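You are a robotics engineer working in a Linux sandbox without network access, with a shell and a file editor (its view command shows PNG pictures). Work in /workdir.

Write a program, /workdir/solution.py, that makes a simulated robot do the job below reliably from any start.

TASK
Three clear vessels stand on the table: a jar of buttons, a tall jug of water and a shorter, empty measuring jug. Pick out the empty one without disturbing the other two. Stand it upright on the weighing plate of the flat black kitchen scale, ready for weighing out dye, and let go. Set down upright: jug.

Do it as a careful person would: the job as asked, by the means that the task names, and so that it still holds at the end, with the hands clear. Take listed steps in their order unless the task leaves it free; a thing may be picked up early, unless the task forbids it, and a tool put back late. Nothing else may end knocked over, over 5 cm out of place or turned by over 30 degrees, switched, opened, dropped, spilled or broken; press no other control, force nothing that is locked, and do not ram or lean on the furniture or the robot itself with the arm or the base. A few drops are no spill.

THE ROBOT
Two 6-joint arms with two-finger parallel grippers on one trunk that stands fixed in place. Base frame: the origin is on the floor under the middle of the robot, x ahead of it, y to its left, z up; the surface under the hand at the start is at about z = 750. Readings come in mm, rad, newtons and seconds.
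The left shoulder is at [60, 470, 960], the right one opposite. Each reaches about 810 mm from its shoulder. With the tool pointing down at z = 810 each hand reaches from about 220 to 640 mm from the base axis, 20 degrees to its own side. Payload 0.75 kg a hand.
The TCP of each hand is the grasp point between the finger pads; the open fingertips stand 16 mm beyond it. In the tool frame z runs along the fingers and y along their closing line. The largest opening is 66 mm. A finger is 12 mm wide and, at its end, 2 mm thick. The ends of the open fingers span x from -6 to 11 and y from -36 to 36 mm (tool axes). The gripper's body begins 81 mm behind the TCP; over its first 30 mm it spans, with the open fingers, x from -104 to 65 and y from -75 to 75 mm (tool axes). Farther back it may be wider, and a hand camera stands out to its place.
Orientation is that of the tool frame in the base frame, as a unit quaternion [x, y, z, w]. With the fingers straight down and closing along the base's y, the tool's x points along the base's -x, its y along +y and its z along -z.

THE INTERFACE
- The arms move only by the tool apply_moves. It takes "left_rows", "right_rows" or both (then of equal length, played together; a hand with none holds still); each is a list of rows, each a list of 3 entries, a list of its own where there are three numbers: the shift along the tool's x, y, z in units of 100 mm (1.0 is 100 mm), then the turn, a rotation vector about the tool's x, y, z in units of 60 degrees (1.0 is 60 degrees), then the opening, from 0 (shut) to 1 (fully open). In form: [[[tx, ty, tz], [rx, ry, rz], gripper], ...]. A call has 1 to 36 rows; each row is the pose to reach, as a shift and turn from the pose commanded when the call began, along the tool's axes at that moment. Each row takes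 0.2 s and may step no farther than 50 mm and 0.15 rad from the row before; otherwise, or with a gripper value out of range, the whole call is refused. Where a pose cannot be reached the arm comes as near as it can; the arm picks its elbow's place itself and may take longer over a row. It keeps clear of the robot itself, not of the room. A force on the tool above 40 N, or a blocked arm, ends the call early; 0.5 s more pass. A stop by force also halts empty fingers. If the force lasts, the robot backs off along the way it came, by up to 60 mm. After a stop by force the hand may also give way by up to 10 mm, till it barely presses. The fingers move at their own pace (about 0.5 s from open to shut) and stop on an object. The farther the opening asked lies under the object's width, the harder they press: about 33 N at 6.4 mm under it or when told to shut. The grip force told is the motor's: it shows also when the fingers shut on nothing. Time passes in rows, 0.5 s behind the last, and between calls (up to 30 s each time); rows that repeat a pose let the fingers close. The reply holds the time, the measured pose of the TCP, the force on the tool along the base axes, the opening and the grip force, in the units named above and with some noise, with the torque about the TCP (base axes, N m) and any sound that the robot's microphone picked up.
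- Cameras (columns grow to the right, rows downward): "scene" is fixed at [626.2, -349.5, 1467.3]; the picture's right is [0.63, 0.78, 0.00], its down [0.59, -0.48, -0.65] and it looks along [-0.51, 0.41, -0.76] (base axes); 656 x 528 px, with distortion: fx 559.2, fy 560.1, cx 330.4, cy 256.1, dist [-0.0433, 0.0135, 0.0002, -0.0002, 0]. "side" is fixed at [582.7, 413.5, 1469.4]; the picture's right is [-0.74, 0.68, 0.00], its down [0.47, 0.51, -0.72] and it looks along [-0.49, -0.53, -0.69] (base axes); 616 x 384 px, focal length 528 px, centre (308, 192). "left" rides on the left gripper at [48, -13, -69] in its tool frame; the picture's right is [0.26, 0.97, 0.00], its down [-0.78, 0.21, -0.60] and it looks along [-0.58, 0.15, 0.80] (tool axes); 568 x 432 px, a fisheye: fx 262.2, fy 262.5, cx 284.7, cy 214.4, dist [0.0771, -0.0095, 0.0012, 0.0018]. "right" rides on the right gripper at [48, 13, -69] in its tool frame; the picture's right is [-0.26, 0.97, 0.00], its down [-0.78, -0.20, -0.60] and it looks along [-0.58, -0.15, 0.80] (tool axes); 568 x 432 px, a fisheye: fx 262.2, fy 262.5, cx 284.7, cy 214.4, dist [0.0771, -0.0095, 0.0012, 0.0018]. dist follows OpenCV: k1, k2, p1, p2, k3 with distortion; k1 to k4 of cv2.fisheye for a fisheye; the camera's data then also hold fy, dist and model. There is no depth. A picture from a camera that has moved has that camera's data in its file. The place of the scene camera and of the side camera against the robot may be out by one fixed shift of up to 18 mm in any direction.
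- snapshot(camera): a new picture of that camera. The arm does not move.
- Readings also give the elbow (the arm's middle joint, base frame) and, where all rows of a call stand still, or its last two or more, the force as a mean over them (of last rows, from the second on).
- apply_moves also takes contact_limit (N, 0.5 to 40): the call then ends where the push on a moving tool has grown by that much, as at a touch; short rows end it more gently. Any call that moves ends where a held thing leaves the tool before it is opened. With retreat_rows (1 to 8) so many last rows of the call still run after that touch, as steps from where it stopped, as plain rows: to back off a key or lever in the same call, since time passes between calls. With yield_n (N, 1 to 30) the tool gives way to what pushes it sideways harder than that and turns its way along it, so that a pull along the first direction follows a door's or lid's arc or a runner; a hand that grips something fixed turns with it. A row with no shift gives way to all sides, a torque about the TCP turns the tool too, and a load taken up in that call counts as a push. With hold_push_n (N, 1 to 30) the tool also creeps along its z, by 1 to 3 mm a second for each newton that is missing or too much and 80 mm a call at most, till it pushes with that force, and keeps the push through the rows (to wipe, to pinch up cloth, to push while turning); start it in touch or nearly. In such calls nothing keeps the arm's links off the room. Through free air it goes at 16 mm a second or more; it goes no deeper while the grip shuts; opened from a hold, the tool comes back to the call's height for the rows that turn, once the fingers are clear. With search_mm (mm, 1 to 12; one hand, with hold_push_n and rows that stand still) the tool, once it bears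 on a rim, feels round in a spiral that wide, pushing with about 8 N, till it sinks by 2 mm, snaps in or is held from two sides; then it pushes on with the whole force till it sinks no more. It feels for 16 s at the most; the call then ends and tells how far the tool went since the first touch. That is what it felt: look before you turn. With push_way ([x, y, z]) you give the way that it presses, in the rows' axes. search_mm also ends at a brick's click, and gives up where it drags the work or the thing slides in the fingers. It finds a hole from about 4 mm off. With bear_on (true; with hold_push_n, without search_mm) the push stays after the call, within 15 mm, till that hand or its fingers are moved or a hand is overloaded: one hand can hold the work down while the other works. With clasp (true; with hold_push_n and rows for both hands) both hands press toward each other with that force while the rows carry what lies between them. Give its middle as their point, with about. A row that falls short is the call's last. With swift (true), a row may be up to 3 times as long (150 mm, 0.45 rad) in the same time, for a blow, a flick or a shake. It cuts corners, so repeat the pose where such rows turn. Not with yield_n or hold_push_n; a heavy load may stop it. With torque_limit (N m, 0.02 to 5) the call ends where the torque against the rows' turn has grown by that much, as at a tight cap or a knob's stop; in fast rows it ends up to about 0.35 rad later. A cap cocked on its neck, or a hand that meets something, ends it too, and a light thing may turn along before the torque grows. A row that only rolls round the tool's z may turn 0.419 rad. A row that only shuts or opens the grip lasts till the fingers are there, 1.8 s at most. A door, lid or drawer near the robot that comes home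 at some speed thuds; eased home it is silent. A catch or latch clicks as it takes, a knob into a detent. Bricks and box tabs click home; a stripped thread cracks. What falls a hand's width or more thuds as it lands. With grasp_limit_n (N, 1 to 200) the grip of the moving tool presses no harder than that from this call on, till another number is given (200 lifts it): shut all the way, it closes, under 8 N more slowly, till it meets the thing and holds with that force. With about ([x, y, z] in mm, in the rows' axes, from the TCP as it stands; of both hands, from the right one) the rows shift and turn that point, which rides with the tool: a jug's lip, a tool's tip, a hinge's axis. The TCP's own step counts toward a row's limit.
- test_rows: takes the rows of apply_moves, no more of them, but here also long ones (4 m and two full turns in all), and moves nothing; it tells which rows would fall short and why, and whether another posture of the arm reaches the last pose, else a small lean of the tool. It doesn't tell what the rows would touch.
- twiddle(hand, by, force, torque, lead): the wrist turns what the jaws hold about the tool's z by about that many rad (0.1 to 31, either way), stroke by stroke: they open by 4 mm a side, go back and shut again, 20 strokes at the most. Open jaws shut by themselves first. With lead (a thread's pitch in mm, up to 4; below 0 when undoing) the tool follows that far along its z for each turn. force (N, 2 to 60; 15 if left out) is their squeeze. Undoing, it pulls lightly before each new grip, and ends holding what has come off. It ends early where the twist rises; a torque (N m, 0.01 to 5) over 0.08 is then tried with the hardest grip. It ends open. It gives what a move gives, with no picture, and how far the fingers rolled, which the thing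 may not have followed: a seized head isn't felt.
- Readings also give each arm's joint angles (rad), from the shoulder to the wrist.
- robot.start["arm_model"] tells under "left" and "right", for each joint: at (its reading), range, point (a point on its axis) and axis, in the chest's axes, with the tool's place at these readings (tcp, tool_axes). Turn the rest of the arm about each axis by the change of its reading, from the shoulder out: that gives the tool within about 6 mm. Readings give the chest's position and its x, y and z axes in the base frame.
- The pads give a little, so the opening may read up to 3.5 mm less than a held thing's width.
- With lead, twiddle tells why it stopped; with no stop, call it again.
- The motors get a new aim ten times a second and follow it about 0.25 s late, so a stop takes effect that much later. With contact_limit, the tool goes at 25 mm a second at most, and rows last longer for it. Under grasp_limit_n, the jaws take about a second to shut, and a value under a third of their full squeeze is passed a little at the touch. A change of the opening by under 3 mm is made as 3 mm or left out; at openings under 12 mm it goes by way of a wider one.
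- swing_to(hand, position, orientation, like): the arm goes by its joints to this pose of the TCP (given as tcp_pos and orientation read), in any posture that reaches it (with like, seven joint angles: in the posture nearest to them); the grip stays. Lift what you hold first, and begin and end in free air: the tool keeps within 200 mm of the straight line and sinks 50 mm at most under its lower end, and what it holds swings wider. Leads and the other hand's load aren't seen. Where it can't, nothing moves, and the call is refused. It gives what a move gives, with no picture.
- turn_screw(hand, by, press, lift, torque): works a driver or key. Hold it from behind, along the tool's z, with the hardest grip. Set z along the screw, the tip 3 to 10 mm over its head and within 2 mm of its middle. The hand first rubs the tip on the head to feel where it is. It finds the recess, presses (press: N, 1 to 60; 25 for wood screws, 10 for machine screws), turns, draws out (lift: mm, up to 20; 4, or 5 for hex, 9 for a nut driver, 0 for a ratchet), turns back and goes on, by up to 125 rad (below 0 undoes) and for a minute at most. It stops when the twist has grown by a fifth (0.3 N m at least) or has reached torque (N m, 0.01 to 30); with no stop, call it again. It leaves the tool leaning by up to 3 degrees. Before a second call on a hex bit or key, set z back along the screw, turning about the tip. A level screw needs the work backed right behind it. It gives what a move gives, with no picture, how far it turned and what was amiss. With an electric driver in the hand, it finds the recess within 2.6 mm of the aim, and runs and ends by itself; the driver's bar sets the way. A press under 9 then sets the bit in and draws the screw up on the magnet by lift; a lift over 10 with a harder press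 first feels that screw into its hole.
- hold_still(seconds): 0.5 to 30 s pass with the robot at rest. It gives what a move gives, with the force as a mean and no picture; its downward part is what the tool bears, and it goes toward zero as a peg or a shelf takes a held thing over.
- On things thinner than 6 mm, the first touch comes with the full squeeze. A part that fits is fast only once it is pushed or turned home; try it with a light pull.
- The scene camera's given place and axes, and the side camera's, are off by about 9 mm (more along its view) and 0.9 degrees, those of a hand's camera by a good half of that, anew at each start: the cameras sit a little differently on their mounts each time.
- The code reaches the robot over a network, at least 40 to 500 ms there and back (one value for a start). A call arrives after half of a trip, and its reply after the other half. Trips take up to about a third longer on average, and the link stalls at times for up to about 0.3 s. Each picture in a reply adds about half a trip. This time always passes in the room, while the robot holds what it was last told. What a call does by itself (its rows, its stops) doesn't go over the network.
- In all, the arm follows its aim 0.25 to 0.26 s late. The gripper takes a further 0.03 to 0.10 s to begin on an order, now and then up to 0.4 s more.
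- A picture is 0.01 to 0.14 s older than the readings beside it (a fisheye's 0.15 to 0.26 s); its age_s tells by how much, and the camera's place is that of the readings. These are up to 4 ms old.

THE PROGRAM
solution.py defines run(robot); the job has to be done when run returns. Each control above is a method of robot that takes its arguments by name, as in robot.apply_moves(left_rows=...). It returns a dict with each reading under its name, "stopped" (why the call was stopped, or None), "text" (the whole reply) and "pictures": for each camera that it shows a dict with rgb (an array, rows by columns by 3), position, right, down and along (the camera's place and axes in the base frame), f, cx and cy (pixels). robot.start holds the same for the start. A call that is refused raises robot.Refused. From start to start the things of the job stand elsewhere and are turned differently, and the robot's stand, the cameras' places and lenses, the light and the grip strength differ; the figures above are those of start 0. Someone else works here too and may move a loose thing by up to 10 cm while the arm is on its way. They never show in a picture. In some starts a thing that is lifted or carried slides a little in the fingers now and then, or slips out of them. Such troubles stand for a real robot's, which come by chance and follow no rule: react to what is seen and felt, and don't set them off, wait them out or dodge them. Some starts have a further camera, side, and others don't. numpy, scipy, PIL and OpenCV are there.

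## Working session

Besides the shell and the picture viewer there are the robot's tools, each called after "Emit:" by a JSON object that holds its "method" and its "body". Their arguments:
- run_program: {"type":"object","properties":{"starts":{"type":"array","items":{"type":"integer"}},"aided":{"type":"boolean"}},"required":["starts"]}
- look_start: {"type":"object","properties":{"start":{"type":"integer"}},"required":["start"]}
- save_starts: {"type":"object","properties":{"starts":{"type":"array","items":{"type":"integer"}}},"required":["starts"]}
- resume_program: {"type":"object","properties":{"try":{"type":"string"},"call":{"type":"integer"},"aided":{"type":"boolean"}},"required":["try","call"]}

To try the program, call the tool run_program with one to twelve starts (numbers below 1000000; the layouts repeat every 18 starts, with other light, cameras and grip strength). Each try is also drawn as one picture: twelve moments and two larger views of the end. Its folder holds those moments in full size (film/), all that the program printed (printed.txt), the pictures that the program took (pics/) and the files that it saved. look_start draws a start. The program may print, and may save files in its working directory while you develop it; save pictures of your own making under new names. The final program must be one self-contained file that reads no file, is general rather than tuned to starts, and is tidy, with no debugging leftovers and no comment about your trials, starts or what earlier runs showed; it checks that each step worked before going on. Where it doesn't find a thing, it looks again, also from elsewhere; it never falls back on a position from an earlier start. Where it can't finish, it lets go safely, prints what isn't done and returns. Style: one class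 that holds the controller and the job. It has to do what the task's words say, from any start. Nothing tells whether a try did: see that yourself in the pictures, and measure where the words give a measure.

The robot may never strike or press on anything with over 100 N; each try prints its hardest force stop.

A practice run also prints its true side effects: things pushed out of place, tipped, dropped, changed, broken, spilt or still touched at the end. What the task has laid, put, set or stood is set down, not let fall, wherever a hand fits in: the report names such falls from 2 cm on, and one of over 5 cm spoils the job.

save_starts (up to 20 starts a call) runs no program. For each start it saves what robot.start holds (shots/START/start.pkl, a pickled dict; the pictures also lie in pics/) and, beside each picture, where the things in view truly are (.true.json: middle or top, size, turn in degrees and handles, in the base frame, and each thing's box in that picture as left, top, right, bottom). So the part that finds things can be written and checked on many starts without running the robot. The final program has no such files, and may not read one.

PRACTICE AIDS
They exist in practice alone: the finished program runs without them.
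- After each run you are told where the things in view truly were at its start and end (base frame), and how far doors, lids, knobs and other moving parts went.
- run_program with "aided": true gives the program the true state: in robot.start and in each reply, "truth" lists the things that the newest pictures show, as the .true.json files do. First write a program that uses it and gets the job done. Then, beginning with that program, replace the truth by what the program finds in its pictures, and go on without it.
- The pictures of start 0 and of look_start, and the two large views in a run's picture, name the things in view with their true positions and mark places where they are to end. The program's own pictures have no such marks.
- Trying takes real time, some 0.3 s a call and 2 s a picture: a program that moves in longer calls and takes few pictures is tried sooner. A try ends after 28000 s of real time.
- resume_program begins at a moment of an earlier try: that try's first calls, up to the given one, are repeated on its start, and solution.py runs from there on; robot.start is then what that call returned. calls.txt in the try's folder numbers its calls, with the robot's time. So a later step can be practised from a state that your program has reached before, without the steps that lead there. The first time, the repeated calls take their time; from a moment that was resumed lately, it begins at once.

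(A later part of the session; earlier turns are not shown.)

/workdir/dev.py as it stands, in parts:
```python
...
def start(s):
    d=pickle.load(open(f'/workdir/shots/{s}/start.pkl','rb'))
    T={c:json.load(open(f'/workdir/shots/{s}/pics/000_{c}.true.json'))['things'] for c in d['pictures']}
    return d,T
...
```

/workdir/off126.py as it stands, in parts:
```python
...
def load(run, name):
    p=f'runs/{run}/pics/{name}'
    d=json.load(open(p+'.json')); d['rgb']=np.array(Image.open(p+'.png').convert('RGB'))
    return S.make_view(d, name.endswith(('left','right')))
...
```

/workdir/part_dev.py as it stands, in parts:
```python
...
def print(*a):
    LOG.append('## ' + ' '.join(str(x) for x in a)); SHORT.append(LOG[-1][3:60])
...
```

View /workdir/fallen.png

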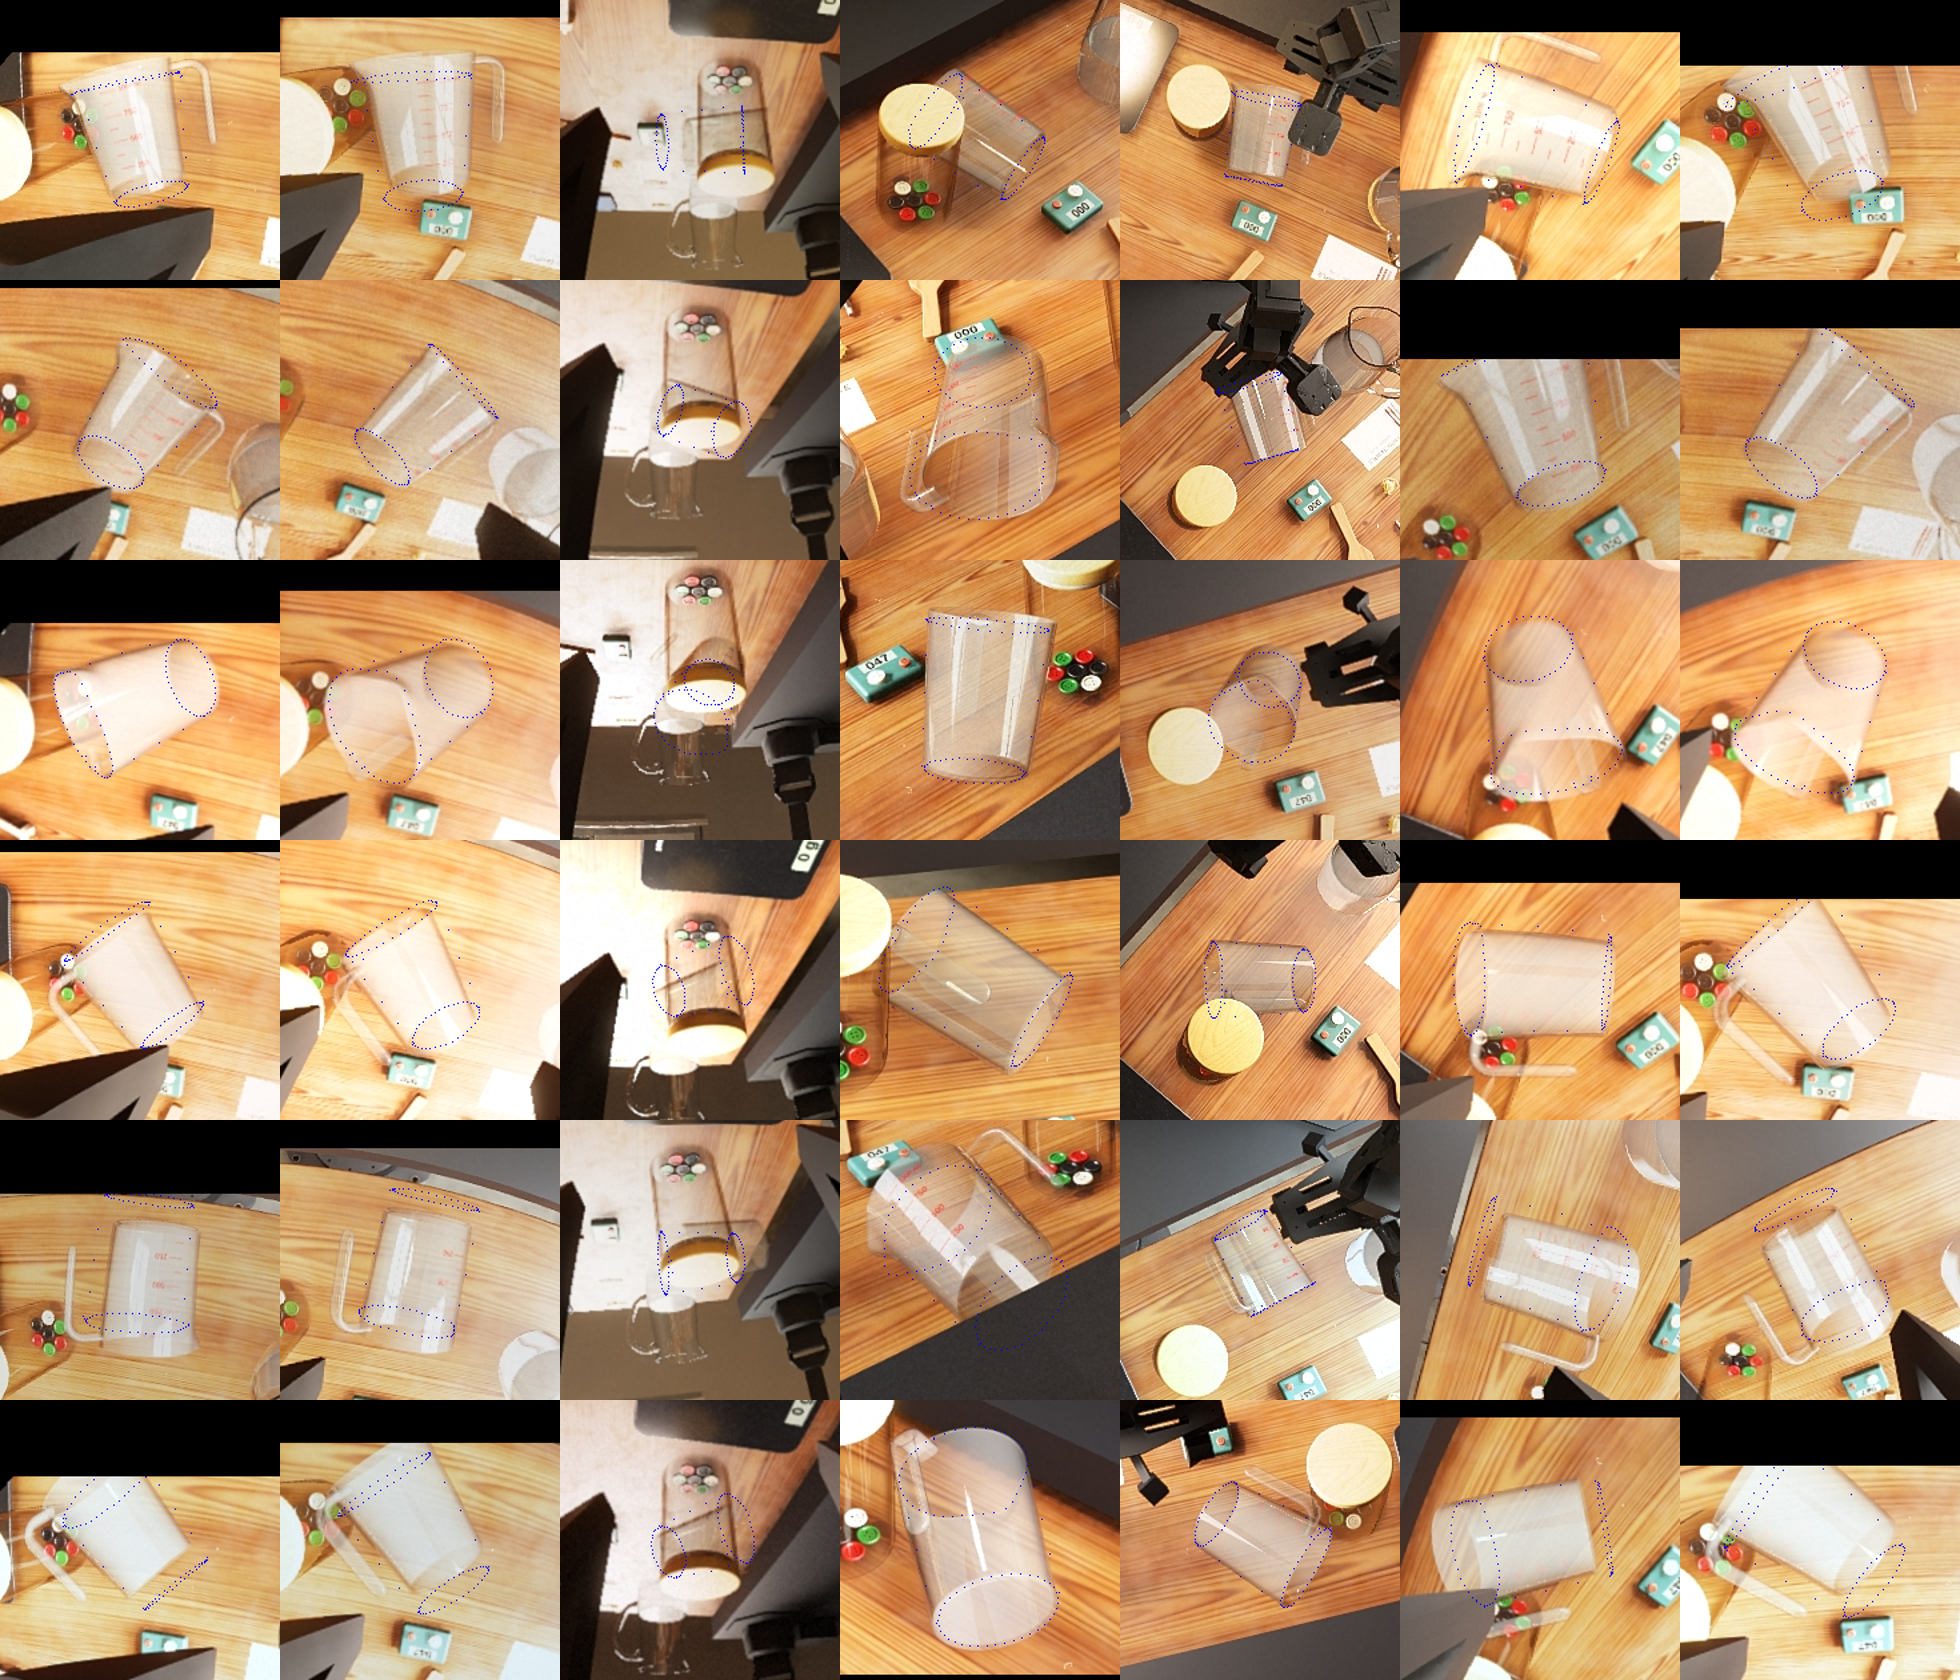

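```bash
cd /workdir && python - <<'E'
import pickle,glob,numpy as np
d=pickle.load(open(sorted(glob.glob('shots/*/start.pkl'))[0],'rb'))
m=d['arm_model']['left']
for k,v in m.items():
    if isinstance(v,list) and v and isinstance(v[0],dict):
        for j in v: print(j)
    else: print(k,v)
print(d['text'][-700:])
E
grep -n "test_rows" *.py | head; grep -h -A6 "did not get down" runs/020_start2{16,20}/log.txt | head -5;  grep -h -B3 "did not get down" runs/020_start2{16,20}/log.txt | cut -c1-250; grep -h " l pinch " runs/021_start224/log.txt | cut -c1-250
```

```text
at [1.04214, 0.1782, 0.0, 1.23395, -0.00087, 1.74079, 1.04109]
range [[-3.05433, 3.05433], [-1.81514, 1.22173], [0.0, 0.0], [0.03491, 3.10669], [-3.05433, 3.05433], [-1.8326, 2.19911], [-3.05433, 3.05433]]
point [[60.0, 470.0, -48.0], [60.0, 470.0, 0.0], [60.0, 470.0, 0.0], [116.4, 373.5, 284.7], [216.0, 202.9, 316.3], [265.8, 117.7, 332.1], [265.3, 118.7, 227.3]]
axis [[0.0, 0.0, -1.0], [0.8635, 0.5044, 0.0], [0.0, 0.0, 0.0], [0.8635, 0.5044, 0.0], [-0.498, 0.8527, -0.1579], [0.8634, 0.5045, 0.0008], [0.005, -0.0102, 0.9999]]
slides [False, False, False, False, False, False, False]
tcp [264.9, 119.7, 132.3]
tool_axes [[-1.0, 0.0, 0.0042], [0.0001, 0.9999, 0.0102], [-0.0042, 0.0102, -0.9999]]
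ft_tcp_pos: [264.9, 119.6, 1092.5]
left_orientation: [0.0, 1.0, 0.005, -0.002]
left_wrist_force: [0.9, 0.0, 0.2]
left_ft_torque: [-0.01, -0.04, -0.01]
left_width: 66.0
left_grasp_force: 0.0
left_joint angles: [1.042, 0.178, 0.0, 1.234, 0.0, 1.74, 1.042]
left_elbow: [115.9, 373.1, 1245.0]
right_tcp_pos: [271.5, -102.4, 1066.3]
right_orientation: [0.0, 1.0, -0.005, -0.002]
right_wrist_force: [-0.3, 0.4, -0.4]
right_ft_torque: [0.04, 0.03, -0.02]
right_width: 66.0
right_grasp_force: 0.0
right_joint angles: [1.051, 0.234, 0.0, 1.243, -0.002, 1.677, 1.049]
right_elbow: [123.0, -359.0, 1237.9]
chest position: [-0.1, 0.2, 960.2]
chest axes: [[1.0, -0.0002, 0.0], [0.0002, 1.0, 0.0], [0.0, 0.0, 1.0]]
## Setback: the fingers did not get down over the rim.
105.8 l withdraw n5 [454. -20. 900.] e[ -1.9   1.8 -11. ] r[0.8 1.1 0.1] F[-9.  6. -6.] w65.9 g0.1 q[ 0.9  0.9  0.9  1.2 -1.7] JUG [503.7 -26.7 750. ] y-113 t0 
107.4 l withdraw.reach n5 [454. -20. 948.] e[ 0.2  0.4 -9. ] r[0.5 0.7 0.1] F[-4.  1. -9.] w65.9 g0.1 q[ 0.9  0.8  0.9  1.3 -1.6] JUG [503.7 -26.7 750. ] y-113 t0 
109.0 l withdraw.reach n5 [ 475.   26. 1013.] e[-0.   0.4  0.8] r[-0.2  0.4 -0.1] F[-2. -0. -9.] w65.9 g0.0 q[ 0.8  0.7  0.9  1.5 -1.5] JUG [503.7 -26.7 750. ] y-113 t0 
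114.1 l survey.view_from.reach n23 [ 300.  390. 1150.] e[-5.6  4.   4.3] r[-1.5 -1.3 -0.5] F[ 1. -2. -9.] w65.9 g0.0 q[-0.3  1.6  0.   1.9  0.3] JUG [503.7 -26.7 750. ] y-113 t0 
   jug_under_hand [0.5s] [499.7 -33.  750.1   0.   -0.  -76.5]
102.9 l pinch n14 [450. -26. 875.] e[ 2.   9.6 12.1] r[ 0.3  0.4 -0.3] F[-11.   6.  -3.] w65.9 g0.0 q[ 0.9  0.9  0.9  1.2 -1.7] JUG [503.7 -26.7 750. ] y-113 t0 stopped in row 12 (left hand): the force on the tool changed by as much as was asked; the
104.3 l pinch n3 [450. -26. 875.] e[ 3.6  5.7 12.9] r[-0.3 -0.5  0. ] F[-1. -0. -1.] w65.9 g0.1 q[ 0.9  0.9  0.9  1.2 -1.7] JUG [503.7 -26.7 750. ] y-113 t0 stopped in row 3 (left hand): the force on the tool changed by as much as was asked; the comm
## Setback: the fingers did not get down over the rim.
--
   jug_under_hand [0.5s] [ 327.1  247.6  750.     0.    -0.2 -138.7]
45.2 l pinch n13 [369. 212. 875.] e[ 4.3  0.9 20.2] r[ 1.1 -1.4 -1. ] F[ 0.  4. -1.] w65.8 g0.0 q[ 0.3  1.9 -0.7  1.1  1.9] JUG [288.9 199.5 760. ] y-139 t10 stopped in row 12 (left hand): the force on the tool changed by as much as was asked; the co
46.9 l pinch n4 [369. 212. 875.] e[ 7.4 -0.6 20. ] r[ 0.4 -1.7 -1.6] F[ 2.  1. -1.] w65.8 g0.1 q[ 0.3  1.9 -0.7  1.1  1.9] JUG [289.9 199.5 761. ] y-139 t11 stopped in row 4 (left hand): the force on the tool changed by as much as was asked; the comm
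## Setback: the fingers did not get down over the rim.
47.6 l pinch n13 [241. 189. 875.] e[-1.9  6.2  6.1] r[ 0.4 -0.8 -0.5] F[ 7. -8. -6.] w65.9 g0.1 q[-0.1  2.7  2.2  0.4 -2.7] JUG [294.5 210.5 751. ] y88 t1 stopped in row 13 (left hand): the force on the tool changed by as much as was asked; the comma
49.2 l pinch n3 [241. 189. 875.] e[0.4 4.9 6.5] r[-0.2 -1.3 -0. ] F[ 2. -0. -2.] w65.9 g0.1 q[-0.1  2.7  2.2  0.4 -2.7] JUG [295.5 208.5 751. ] y88 t0 stopped in row 3 (left hand): the force on the tool changed by as much as was asked; the commanded 
79.8 l pinch n13 [225. 140. 875.] e[-14.1  31.   35.7] r[0.8 0.5 0.1] F[-6.  8.  0.] w65.9 g0.1 q[-0.2  2.6 -1.2  0.1  1.1] JUG [269.8 174.8 750. ] y101 t0 left hand out of reach, approached as far as the arm can: row 6 (row 6: the arm can't take tha
82.8 l pinch n8 [225. 140. 875.] e[-2.7 -0.7 -0.2] r[ 0.  -0.1 -0.7] F[-4.  8.  6.] w65.9 g0.0 q[-0.   2.5 -2.9  0.2  2.8] JUG [269.8 174.8 750. ] y101 t0 
113.1 l pinch n13 [208. 108. 875.] e[-0.1  4.2 -2.7] r[0.8 0.4 0.3] F[-4. 12.  5.] w65.8 g0.1 q[ 0.   2.5  2.7  0.2 -2.9] JUG [257.8 134.5 750. ] y93 t0 
143.3 l pinch n13 [193.  65. 875.] e[-7.3 31.2 32.5] r[ 0.9  0.5 -0.1] F[-4. 11.  3.] w65.9 g0.1 q[-0.1  2.4 -0.2  0.   0.1] JUG [243.3  91.5 750. ] y91 t0 left hand out of reach, approached as far as the arm can: row 7 (row 7: the arm can't take tha
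144.7 l pinch n7 [193.  65. 875.] e[-5.2 24.4 28.9] r[ 1.   0.4 -0.2] F[-3. 10.  4.] w65.9 g0.1 q[-0.   2.4 -0.2  0.   0.1] JUG [243.3  91.5 750. ] y91 t0 left hand out of reach, approached as far as the arm can: row 2 (row 2: the arm can't take that
160.8 l pinch n14 [193.  65. 875.] e[-7.7 32.4 38.4] r[ 0.1  0.2 -0.1] F[-4. 10.  3.] w65.9 g0.1 q[-0.1  2.4 -0.2  0.   0.2] JUG [243.3  91.5 750. ] y91 t0 left hand out of reach, approached as far as the arm can: row 7 (row 7: the arm can't take tha
161.9 l pinch n8 [193.  65. 875.] e[-7.5 31.5 37.2] r[ 0.3  0.2 -0.1] F[-5. 11.  3.] w65.9 g0.1 q[-0.1  2.4 -0.3  0.   0.2] JUG [243.3  91.5 750. ] y91 t0 left hand out of reach, approached as far as the arm can: row 1 (row 1: the arm can't take that
```

```bash
cd /workdir && ls && cat build.sh && cmp solution.py solution_v24.py && cat part_vision.py
```

```text
aided_experiment.py
build.sh
clr.py
cmp017.png
crop.py
dev.py
ed.py
fall1.py
fallen.png
job.py
lean126.png
lg.sh
mont.py
o1.pkl
o1.txt
o2.pkl
o2.txt
off126.py
part_collect.py
part_dev.py
part_drop.py
part_job.py
part_job_v1.py
part_job_v2.py
part_job_v24.py
part_job_v3.py
part_vision.py
part_vision_old.py
part_vision_v1.py
part_vision_v2.py
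part_vision_v24.py
part_vision_v3.py
pick.py
pics
rep.py
runs
sheet.py
shots
slide.py
solution.py
solution_v24.py
start0
summ.py
t1.py
t10.py
t11.py
t12.py
t13.py
t14.py
t15.py
t16.py
t17.py
t18.py
t19.py
t2.py
t20.py
t21.py
t22.py
t23.py
t24.py
t25.py
t26.py
t27.py
t28.py
t3.py
t30.py
t31.py
t32.py
t33.py
t34.py
t35.py
t36.py
t37.py
t38.py
t4.py
t5.py
t6.py
t7.py
t8.py
t9.py
tidy1.py
tidy2.py
tidy3.py
tidy4.py
tidy5.py
tidy6.py
tidy7.py
tum.png
tum_show.py
v
#!/bin/sh
cat part_vision.py part_job.py > job.py
if [ "$1" = final ]; then cp job.py solution.py; elif [ "$1" = drop ]; then cat job.py part_dev.py part_drop.py > solution.py; else cat job.py part_dev.py > solution.py; fi
"""Stand the empty measuring jug on the kitchen scale, leaving the jar and the water jug alone.

The things are found by fitting their outlines to the edges in the pictures.  The left hand pinches
the jug's wall and carries it low round the jar; the right hand's camera guides it onto the plate.
"""
from copy import copy
from itertools import product
from types import SimpleNamespace

import cv2
import numpy as np
from scipy import fft
from scipy.ndimage import gaussian_filter1d
from scipy.spatial.transform import Rotation

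TABLE_Z = 750.0
UP = np.array([0.0, 0.0, 1.0])


def bearing(degrees):
    angle = np.radians(degrees)
    return np.stack([np.cos(angle), np.sin(angle), np.zeros_like(angle)], axis=-1)


def azimuth(vector):
    return np.degrees(np.arctan2(vector[1], vector[0]))


def wrap(degrees):
    return (degrees + 180) % 360 - 180


def apart(a, b):
    return float(np.hypot(a[0] - b[0], a[1] - b[1]))


# -------------------------------------------------------------------------------------------------
# Things (mm).  A pose is [x, y, z, tip about x, tip about y, yaw]: the middle of a thing's foot
# and three angles in degrees.  Handles lie along a thing's +x, spouts and the display at its -x.
# Edges run anticlockwise round what they enclose.
# -------------------------------------------------------------------------------------------------
JUG_HEIGHT, JUG_RADIUS = 145.0, 58.7
JAR_HEIGHT, JAR_RADIUS = 180.0, 50.0
PITCHER_HEIGHT, PITCHER_RADIUS = 210.0, 60.0
SCALE_HEIGHT, PLATE_OFFSET = 18.0, 18.0


def turn_of(pose):
    tip = cv2.Rodrigues(np.radians([pose[3], pose[4], 0.0]))[0]
    return tip @ cv2.Rodrigues(np.radians([0.0, 0.0, pose[5]]))[0]


def upright(pose):
    return pose * [1, 1, 1, 0, 0, 1]


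def placed(pose, points):
    return points @ turn_of(pose).T + pose[:3]


def ring(radius, z, spout=0.0, arc=(0, 360)):
    """A level circle or arc, drawn out to a spout at -x."""
    angle = np.arange(arc[0], arc[1] + 1, 3)
    return bearing(angle) * (radius + spout * np.exp(-((angle[:, None] - 180) / 18) ** 2)) + z * UP


def rounded_box(length, width, corner, z, x=0.0):
    """A level rectangle with round corners."""
    half = np.array([length / 2 - corner, width / 2 - corner, 0])
    arcs = [ring(corner, z, arc=(a, a + 90)) + half * np.sign(bearing(a + 45))
            for a in range(0, 360, 90)]
    return np.vstack([*arcs, arcs[0][:1]]) + [x, 0, 0]


def edges(*lines, look="pale", signed=True, faint=1.0):
    """Edges that stand out in the named edge field, counting half at the strength faint.

    Signed edges count only where the field rises toward their inside.
    """
    return SimpleNamespace(lines=lines, look=look, order=1 if signed else 2, faint=faint)


def shape(top, lower=None, wall=None, lid=0.0, yaw_step=360, cell=2.0, levels=(-1.3, 0, 1.3)):
    """What a thing shows: level edges at its top and lower down, and the sides of its wall.

    wall holds a (radius, z) near its foot and near its top; lid is the depth of an opaque top.
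    It is sought at every yaw_step, on a grid of this cell, and with the camera's height taken to
    be off by each of levels times its usual error.
    """
    return SimpleNamespace(top=top, lower=lower, wall=wall, lid=lid, yaw_step=yaw_step, cell=cell,
                           levels=np.array(levels))


JUG_STRAP = np.array([(61, -10, 140), (94, -10, 140)])
JUG_RIM = edges(ring(JUG_RADIUS, JUG_HEIGHT, 11.5), JUG_STRAP, JUG_STRAP * [1, -1, 1], signed=False)
JUG_WALL = [(49.5, 5), (57.5, 135)]
SHAPES = {
    "jug": shape(JUG_RIM, edges(ring(48, 3)), JUG_WALL, yaw_step=15),
    "jug on black": shape(edges(*JUG_RIM.lines, look="light", signed=False),
                          edges(ring(49.5, 3), look="light"), JUG_WALL, yaw_step=15,
                          levels=(-2.6, -1.3, 0, 1.3, 2.6)),
    "jug's rim": shape(edges(JUG_RIM.lines[0], signed=False, faint=0.5), None,
                       [(53.5, 70), (57.8, 138)], yaw_step=15, cell=1.5,
                       levels=np.linspace(-2.5, 2.5, 7)),
    "jar": shape(edges(ring(49, JAR_HEIGHT - 2), look="light"), lid=21),
    "pitcher": shape(edges(ring(51, PITCHER_HEIGHT, 12), look="light", signed=False),
                     edges(ring(53, 80), signed=False), [(59, 30), (51, 190)], yaw_step=20),
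    "scale": shape(edges(rounded_box(218, 168, 16, SCALE_HEIGHT), look="dark"),
                   edges(rounded_box(26, 60, 1, SCALE_HEIGHT, -87), look="light", faint=3),
                   yaw_step=6, cell=4.0, levels=[0]),
}

# How far poses and cameras may be from what is expected of them (mm and degrees).
STANDING = np.array([200, 200, 0.5, 0.1, 0.1, 10])
HELD = np.array([200, 200, 2, 7, 7, 10])
HAND_CAMERA = np.array([6, 6, 6, 2.5, 2.5, 3.0])
FIXED_CAMERA = np.array([14, 14, 16, 0.8, 0.8, 0.6])
CHANCE = 0.38  # what a sighting may well score on mere clutter
SURE = 0.46  # what a sighting has to score to be trusted by itself


# -------------------------------------------------------------------------------------------------
# Pictures.  A view's fix is the shift and turn, laid out like a pose, that takes the camera from
# where it is said to be to where it truly is.
# -------------------------------------------------------------------------------------------------
def edge_fields(rgb):
    """Gradients of how pale, how dark and how light a picture is.

    A clear wall hardly changes the brightness of the wood behind it, but it makes it paler; wood
    in shadow is nearly as dark as a black thing, but stays red.
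    """
    colours = np.log(cv2.GaussianBlur(rgb.astype(np.float32), (0, 0), 1.1) + 10)
    mixes = {"pale": (-60, -80, 150), "dark": (-80, -10, 50), "light": (20, 20, 40)}
    return {look: np.dstack([cv2.Sobel(colours @ np.float32(mix), -1, k, 1 - k, scale=1 / 8)
                             for k in (1, 0)]) for look, mix in mixes.items()}


def make_view(picture, on_hand):
    u, _, vt = np.linalg.svd(np.array([picture[k] for k in ("right", "down", "along")], float).T)
    return SimpleNamespace(picture=picture, axes=u @ vt, position=np.array(picture["position"]),
                           edges=edge_fields(picture["rgb"]),
                           spread=HAND_CAMERA if on_hand else FIXED_CAMERA)


def project(view, points, fix=np.zeros(6)):
    """Pixels of base-frame points."""
    picture = view.picture
    local = (points - view.position - fix[:3]) @ (turn_of(fix) @ view.axes)
    x, y, z = local[..., 0], local[..., 1], local[..., 2]
    if picture.get("model") == "fisheye":
        radius = np.hypot(x, y) + 1e-9
        theta = np.minimum(np.arctan2(radius, z), 1.6)
        gain = theta * np.polyval(np.r_[picture["dist"][::-1], 1], theta ** 2) / radius
        x, y = x * gain, y * gain
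    else:
        k1, k2, p1, p2, k3 = picture.get("dist", np.zeros(5))
        x, y = x / np.maximum(z, 1), y / np.maximum(z, 1)
        r2 = np.minimum(x * x + y * y, 1.5)
        gain = 1 + r2 * (k1 + r2 * (k2 + r2 * k3))
        x, y = (x * gain + 2 * p1 * x * y + p2 * (r2 + 2 * x * x),
                y * gain + 2 * p2 * x * y + p1 * (r2 + 2 * y * y))
    return np.stack([picture["f"] * x + picture["cx"],
                     picture.get("fy", picture["f"]) * y + picture["cy"]], axis=-1)


def sample(image, pixels):
    pixels = np.clip(pixels, -10, 5000).astype(np.float32)
    return cv2.remap(image, pixels[..., 0], pixels[..., 1], cv2.INTER_LINEAR)


def evenly(line, measure, spacing):
    """Points and unit tangents along a line, evenly spaced along measure, an image of it."""
    run = np.r_[0, np.cumsum(np.linalg.norm(np.diff(measure, axis=0), axis=1))]
    knots = np.linspace(0, run[-1], int(np.clip(run[-1] / spacing, 1, 400)) + 1)
    even = np.column_stack([np.interp(knots, run, line[:, i]) for i in range(3)])
    step = np.diff(even, axis=0)
    return even[:-1] + step / 2, step / (np.linalg.norm(step, axis=1, keepdims=True) + 1e-9)


def correlate(view, part, frame, yaws, grid, cell):
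    """How well level edges fit a picture, by yaw and by place on a grid in the frame's plane."""
    points, tangents = map(np.vstack, zip(*[evenly(line, line, cell) for line in part.lines]))
    pixels = project(view, placed(frame, grid + UP * points[:, 2].mean()))
    slope = sample(view.edges[part.look], pixels)
    size = np.linalg.norm(slope, axis=2)
    inward = sum(unit * (np.gradient(pixels, axis=axis) * slope).sum(axis=2)
                 for axis, unit in ((0, 1), (1, 1j)))
    field = size / (size + 2 * part.faint) * np.exp(1j * part.order * np.angle(inward))
    spectrum = fft.fft2(field.astype(np.complex64), [fft.next_fast_len(n) for n in size.shape])
    is_round = np.ptp(np.hypot(points[:, 0], points[:, 1])) < 1
    scores = []
    for turn in np.exp(1j * np.radians([0] if is_round else yaws)):
        spot = np.round((points[:, 0] + 1j * points[:, 1]) * turn / cell)
        kernel = np.zeros_like(spectrum)
        np.add.at(kernel, (spot.real.astype(int), spot.imag.astype(int)),
                  ((1j * tangents[:, 0] - tangents[:, 1]) * turn) ** part.order)
        scores.append(fft.ifft2(spectrum * fft.fft2(kernel).conj()).real / len(points))
    return np.array(scores)[:, :len(size), :size.shape[1]]


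def steps_within(span, step):
    return step * np.arange(-(span // step), span // step + 1)


def search(view, name, near, within, taken, spread):
    """The three likeliest poses of a thing within (x, y, yaw) of a pose, away from those taken.

    A camera that is a little askew makes an upright thing seem to tip, so the poses may tip.
    """
    form = SHAPES[name]
    top, lower, cell = form.top, form.lower, form.cell
    margin = np.linalg.norm(np.vstack(top.lines)[:, :2], axis=1).max() + 2 * cell
    xs, ys = (steps_within(within[k] + margin, cell) for k in (0, 1))
    grid = np.dstack(np.meshgrid(xs, ys, 0, indexing="ij"))
    frame, yaws = np.r_[near[:5], 0], near[5] + steps_within(within[2], form.yaw_step)
    scores = correlate(view, top, frame, yaws, grid, cell)
    below = correlate(view, lower, frame, yaws, grid, cell) if lower else 0 * scores
    rise = top.lines[0][0, 2] - (lower or top).lines[0][0, 2]
    slack = int(rise * np.radians(2.8 * np.hypot(view.spread[3], spread[3])) / cell)
    window = np.ones((2 * slack + 1,) * 2, np.uint8)
    scores += 0.6 * np.array([cv2.dilate(level, window) for level in below])
    free = np.all(np.abs(grid[..., :2]) <= within[:2], axis=2)
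    for pose in taken:
        free &= np.linalg.norm(near[:2] + grid[..., :2] - pose[:2], axis=2) > 90
    scores[:, ~free] = -1
    poses, close = [], int(20 / cell)
    for _ in range(3):
        k, i, j = np.unravel_index(scores.argmax(), scores.shape)
        around = below[k % len(below), i - slack:i + slack + 1, j - slack:j + slack + 1]
        dx, dy = (np.array(np.unravel_index(around.argmax(), around.shape)) - slack) * cell
        tip = near[3:5] + np.degrees(np.array([dy, -dx]) / max(rise, 1))
        poses.append(np.r_[placed(frame, grid[i, j] + [dx, dy, 0]), tip, yaws[k]])
        block = scores[:, i - close:i + close, j - close:j + close]
        block[np.abs(wrap(yaws[:len(block)] - yaws[k])) < 50] = -1
        block *= 0.85
    return poses


def shown_parts(view, form, pose):
    """A thing's groups of edges as they show from a camera's place."""
    eye = (view.position - pose[:3]) @ turn_of(pose)
    parts = [part for part in (form.top, form.lower) if part]
    if form.lid:
        rim = form.top.lines[0]
        facing = (rim - eye)[:, :2] * rim[:, :2]
        parts[0] = edges(rim - form.lid * UP * (facing.sum(axis=1, keepdims=True) < 0),
                         look=form.top.look)
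    if form.wall:
        (r0, z0), (r1, z1) = form.wall
        cosine = (r0 + (r1 - r0) * (eye[2] - z0) / (z1 - z0)) / np.hypot(*eye[:2])
        if cosine < 0.6:
            sides = bearing(azimuth(eye) + np.degrees(np.arccos(cosine)) * np.array([-1, 1]))
            parts.append(edges(*[np.linspace(r0 * out + z0 * UP, r1 * out + z1 * UP, 12)
                                 for out in sides], look="light", signed=False))
    return parts


def probe(seen, offsets):
    """Lay a sighting's edges over its picture, and look along their normals at these offsets.

    Returns, by edge point and offset, how well an edge there agrees (0 to 1) and its strength.
    """
    def image(points):
        return project(seen.view, placed(seen.pose, points), seen.fix)

    rows = []
    for index, part in enumerate(shown_parts(seen.view, SHAPES[seen.name], seen.pose)):
        pieces = [evenly(line, image(line), 3.0) for line in part.lines]
        points, tangents = map(np.vstack, zip(*pieces))
        pixels = image(points)
        normals = (image(points + 0.5 * tangents) - pixels)[:, ::-1] * [1, -1]
        normals /= np.linalg.norm(normals, axis=1, keepdims=True) + 1e-9
        slope = sample(seen.view.edges[part.look],
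                       pixels[:, None] + offsets[:, None] * normals[:, None])
        size = np.linalg.norm(slope, axis=2) + 1e-6
        aligned = np.maximum(((slope * normals[:, None]).sum(axis=2) / size) ** part.order, 0)
        rows.append((points, pixels, normals, np.full(len(points), index),
                     aligned ** (8 // part.order) * size / (size + part.faint), size / part.faint))
    *laid, clear, size = map(np.concatenate, zip(*rows))
    seen.points, seen.pixels, seen.normals, seen.parts = laid
    return clear, size


def adjust(sightings, expected, spreads, rounds=6):
    """Poses of things and fixes of views that together fit the sightings' matched edge points.

    expected and spreads hold, by name, each thing's likely pose and how far it may be from that.
    Returns the poses by name and the fixes by id of view.
    """
    views = {id(s.view): s.view for s in sightings}
    slot = {key: slice(6 * i, 6 * i + 6) for i, key in enumerate([*expected, *views])}
    prior = np.concatenate([*expected.values(), *[np.zeros(6) for _ in views]])
    stiffness = np.concatenate([*spreads.values(), *[v.spread for v in views.values()]]) ** -2.0
    state = prior.copy()
    for s in sightings[::-1]:
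        state[slot[s.name]], state[slot[id(s.view)]] = s.pose, s.fix
    for k in range(rounds):
        hessian, gradient = np.diag(stiffness), stiffness * (state - prior)
        for s in sightings:
            index = np.r_[slot[s.name], slot[id(s.view)]]
            pixels = np.array([project(s.view, placed(x[:6], s.points), x[6:])
                               for x in state[index] + 0.01 * np.eye(13, 12, -1)])
            misses = ((pixels - s.pixels) * s.normals).sum(axis=2)
            slope = (misses[1:] - misses[0]) / 0.01
            weight = s.weights / (1 + (misses[0] / (1.0 + 2.0 ** (rounds - 2 - k))) ** 2)
            hessian[np.ix_(index, index)] += slope * weight @ slope.T
            gradient[index] += slope @ (weight * misses[0])
        state -= np.linalg.solve(hessian, gradient)
    return {name: state[slot[name]] for name in expected}, {key: state[slot[key]] for key in views}


def track(view, name, pose, fix=np.zeros(6), spread=STANDING, reaches=(8, 5, 3, 2)):
    """Pull a thing's edges from a nearby pose onto those in the picture; returns the sighting."""
    seen = SimpleNamespace(view=view, name=name, pose=pose, fix=fix)
    for reach in reaches:
        offsets = np.arange(-reach, reach + 0.1, 0.25)
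        clear, size = probe(seen, offsets)
        clear = gaussian_filter1d(clear * np.minimum(size, 30) ** 0.3, 1.5, axis=0)
        best = (clear * np.exp(-0.25 * (offsets / reach) ** 2)).argmax(axis=1)
        seen.pixels += offsets[best, None] * seen.normals
        seen.weights = 0.5 * np.minimum(clear.max(axis=1), 1) ** 2
        poses, fixes = adjust([seen], {name: upright(pose)}, {name: spread}, rounds=3)
        seen.pose, seen.fix = poses[name], fixes[id(view)]
    seen.score = rate(copy(seen))
    return seen


def rate(seen):
    """From 0 to 1, how fully a picture bears out a sighting; each of its parts has to show."""
    clear, size = probe(seen, np.array([-4, -1, 0, 1, 4]))
    on, off = size[:, 1:4].max(axis=1), size[:, [0, 4]].mean(axis=1)
    clear = clear[:, 1:4].max(axis=1) * np.clip(4 * on / (on + off) - 1.6, 0, 1)
    counts = np.bincount(seen.parts)
    means = np.bincount(seen.parts, clear) / counts + 0.02
    strain = ((seen.fix / seen.view.spread) ** 2).sum()
    return np.prod(means ** (counts / counts.sum())) - 0.004 * strain


def score_of(seen):
    return seen.score


def evidence(sightings):
    return sum(seen.score - CHANCE for seen in sightings)


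def candidates(view, name, near, within, taken=(), spread=STANDING):
    """Sightings of a thing in one view that are better than chance, best first."""
    found = []
    for level in SHAPES[name].levels:
        error = level * view.spread * [0, 0, 1, 0, 0, 0]
        found += [track(view, name, pose - error, -error, spread)
                  for pose in search(view, name, near + error, within, taken, spread)]
    return sorted((seen for seen in found if seen.score > CHANCE), key=score_of, reverse=True)


def best_turned(seen, span, spread):
    """The sighting at whichever yaw puts handle and spout best on the picture."""
    return max((track(seen.view, seen.name, seen.pose + [0, 0, 0, 0, 0, turn], seen.fix, spread)
                for turn in steps_within(span, 18)), key=score_of)


def find(views, name, near, within, taken=(), spread=STANDING):
    """The sightings, one a view and best first, of the place where the views most agree on a thing.

    The list is empty if no place stands out clearly enough from chance.
    """
    by_view = [candidates(view, name, near, within, taken, spread) for view in views]
    groups = [[seen for found in by_view for seen in
               [s for s in found if apart(s.pose, lead.pose) < 55][:1]]
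              for found in by_view for lead in found]
    best = max(groups, key=evidence, default=[])
    if evidence(best) < 0.12:
        return []
    if SHAPES[name].wall:
        best = [best_turned(seen, within[2], spread) for seen in best]
    best.sort(key=score_of, reverse=True)
    return [s for s in best if abs(wrap(s.pose[5] - best[0].pose[5])) < 25]


def fit_together(found, spreads):
    """The poses that fit all views' sightings of several things at once, keyed like found."""
    names = {key: group[0].name for key, group in found.items()}
    poses, _ = adjust([seen for group in found.values() for seen in group],
                      {names[key]: upright(found[key][0].pose) for key in found},
                      {names[key]: spreads.get(key, STANDING) for key in found}, rounds=8)
    return {key: poses[name] for key, name in names.items()}
```

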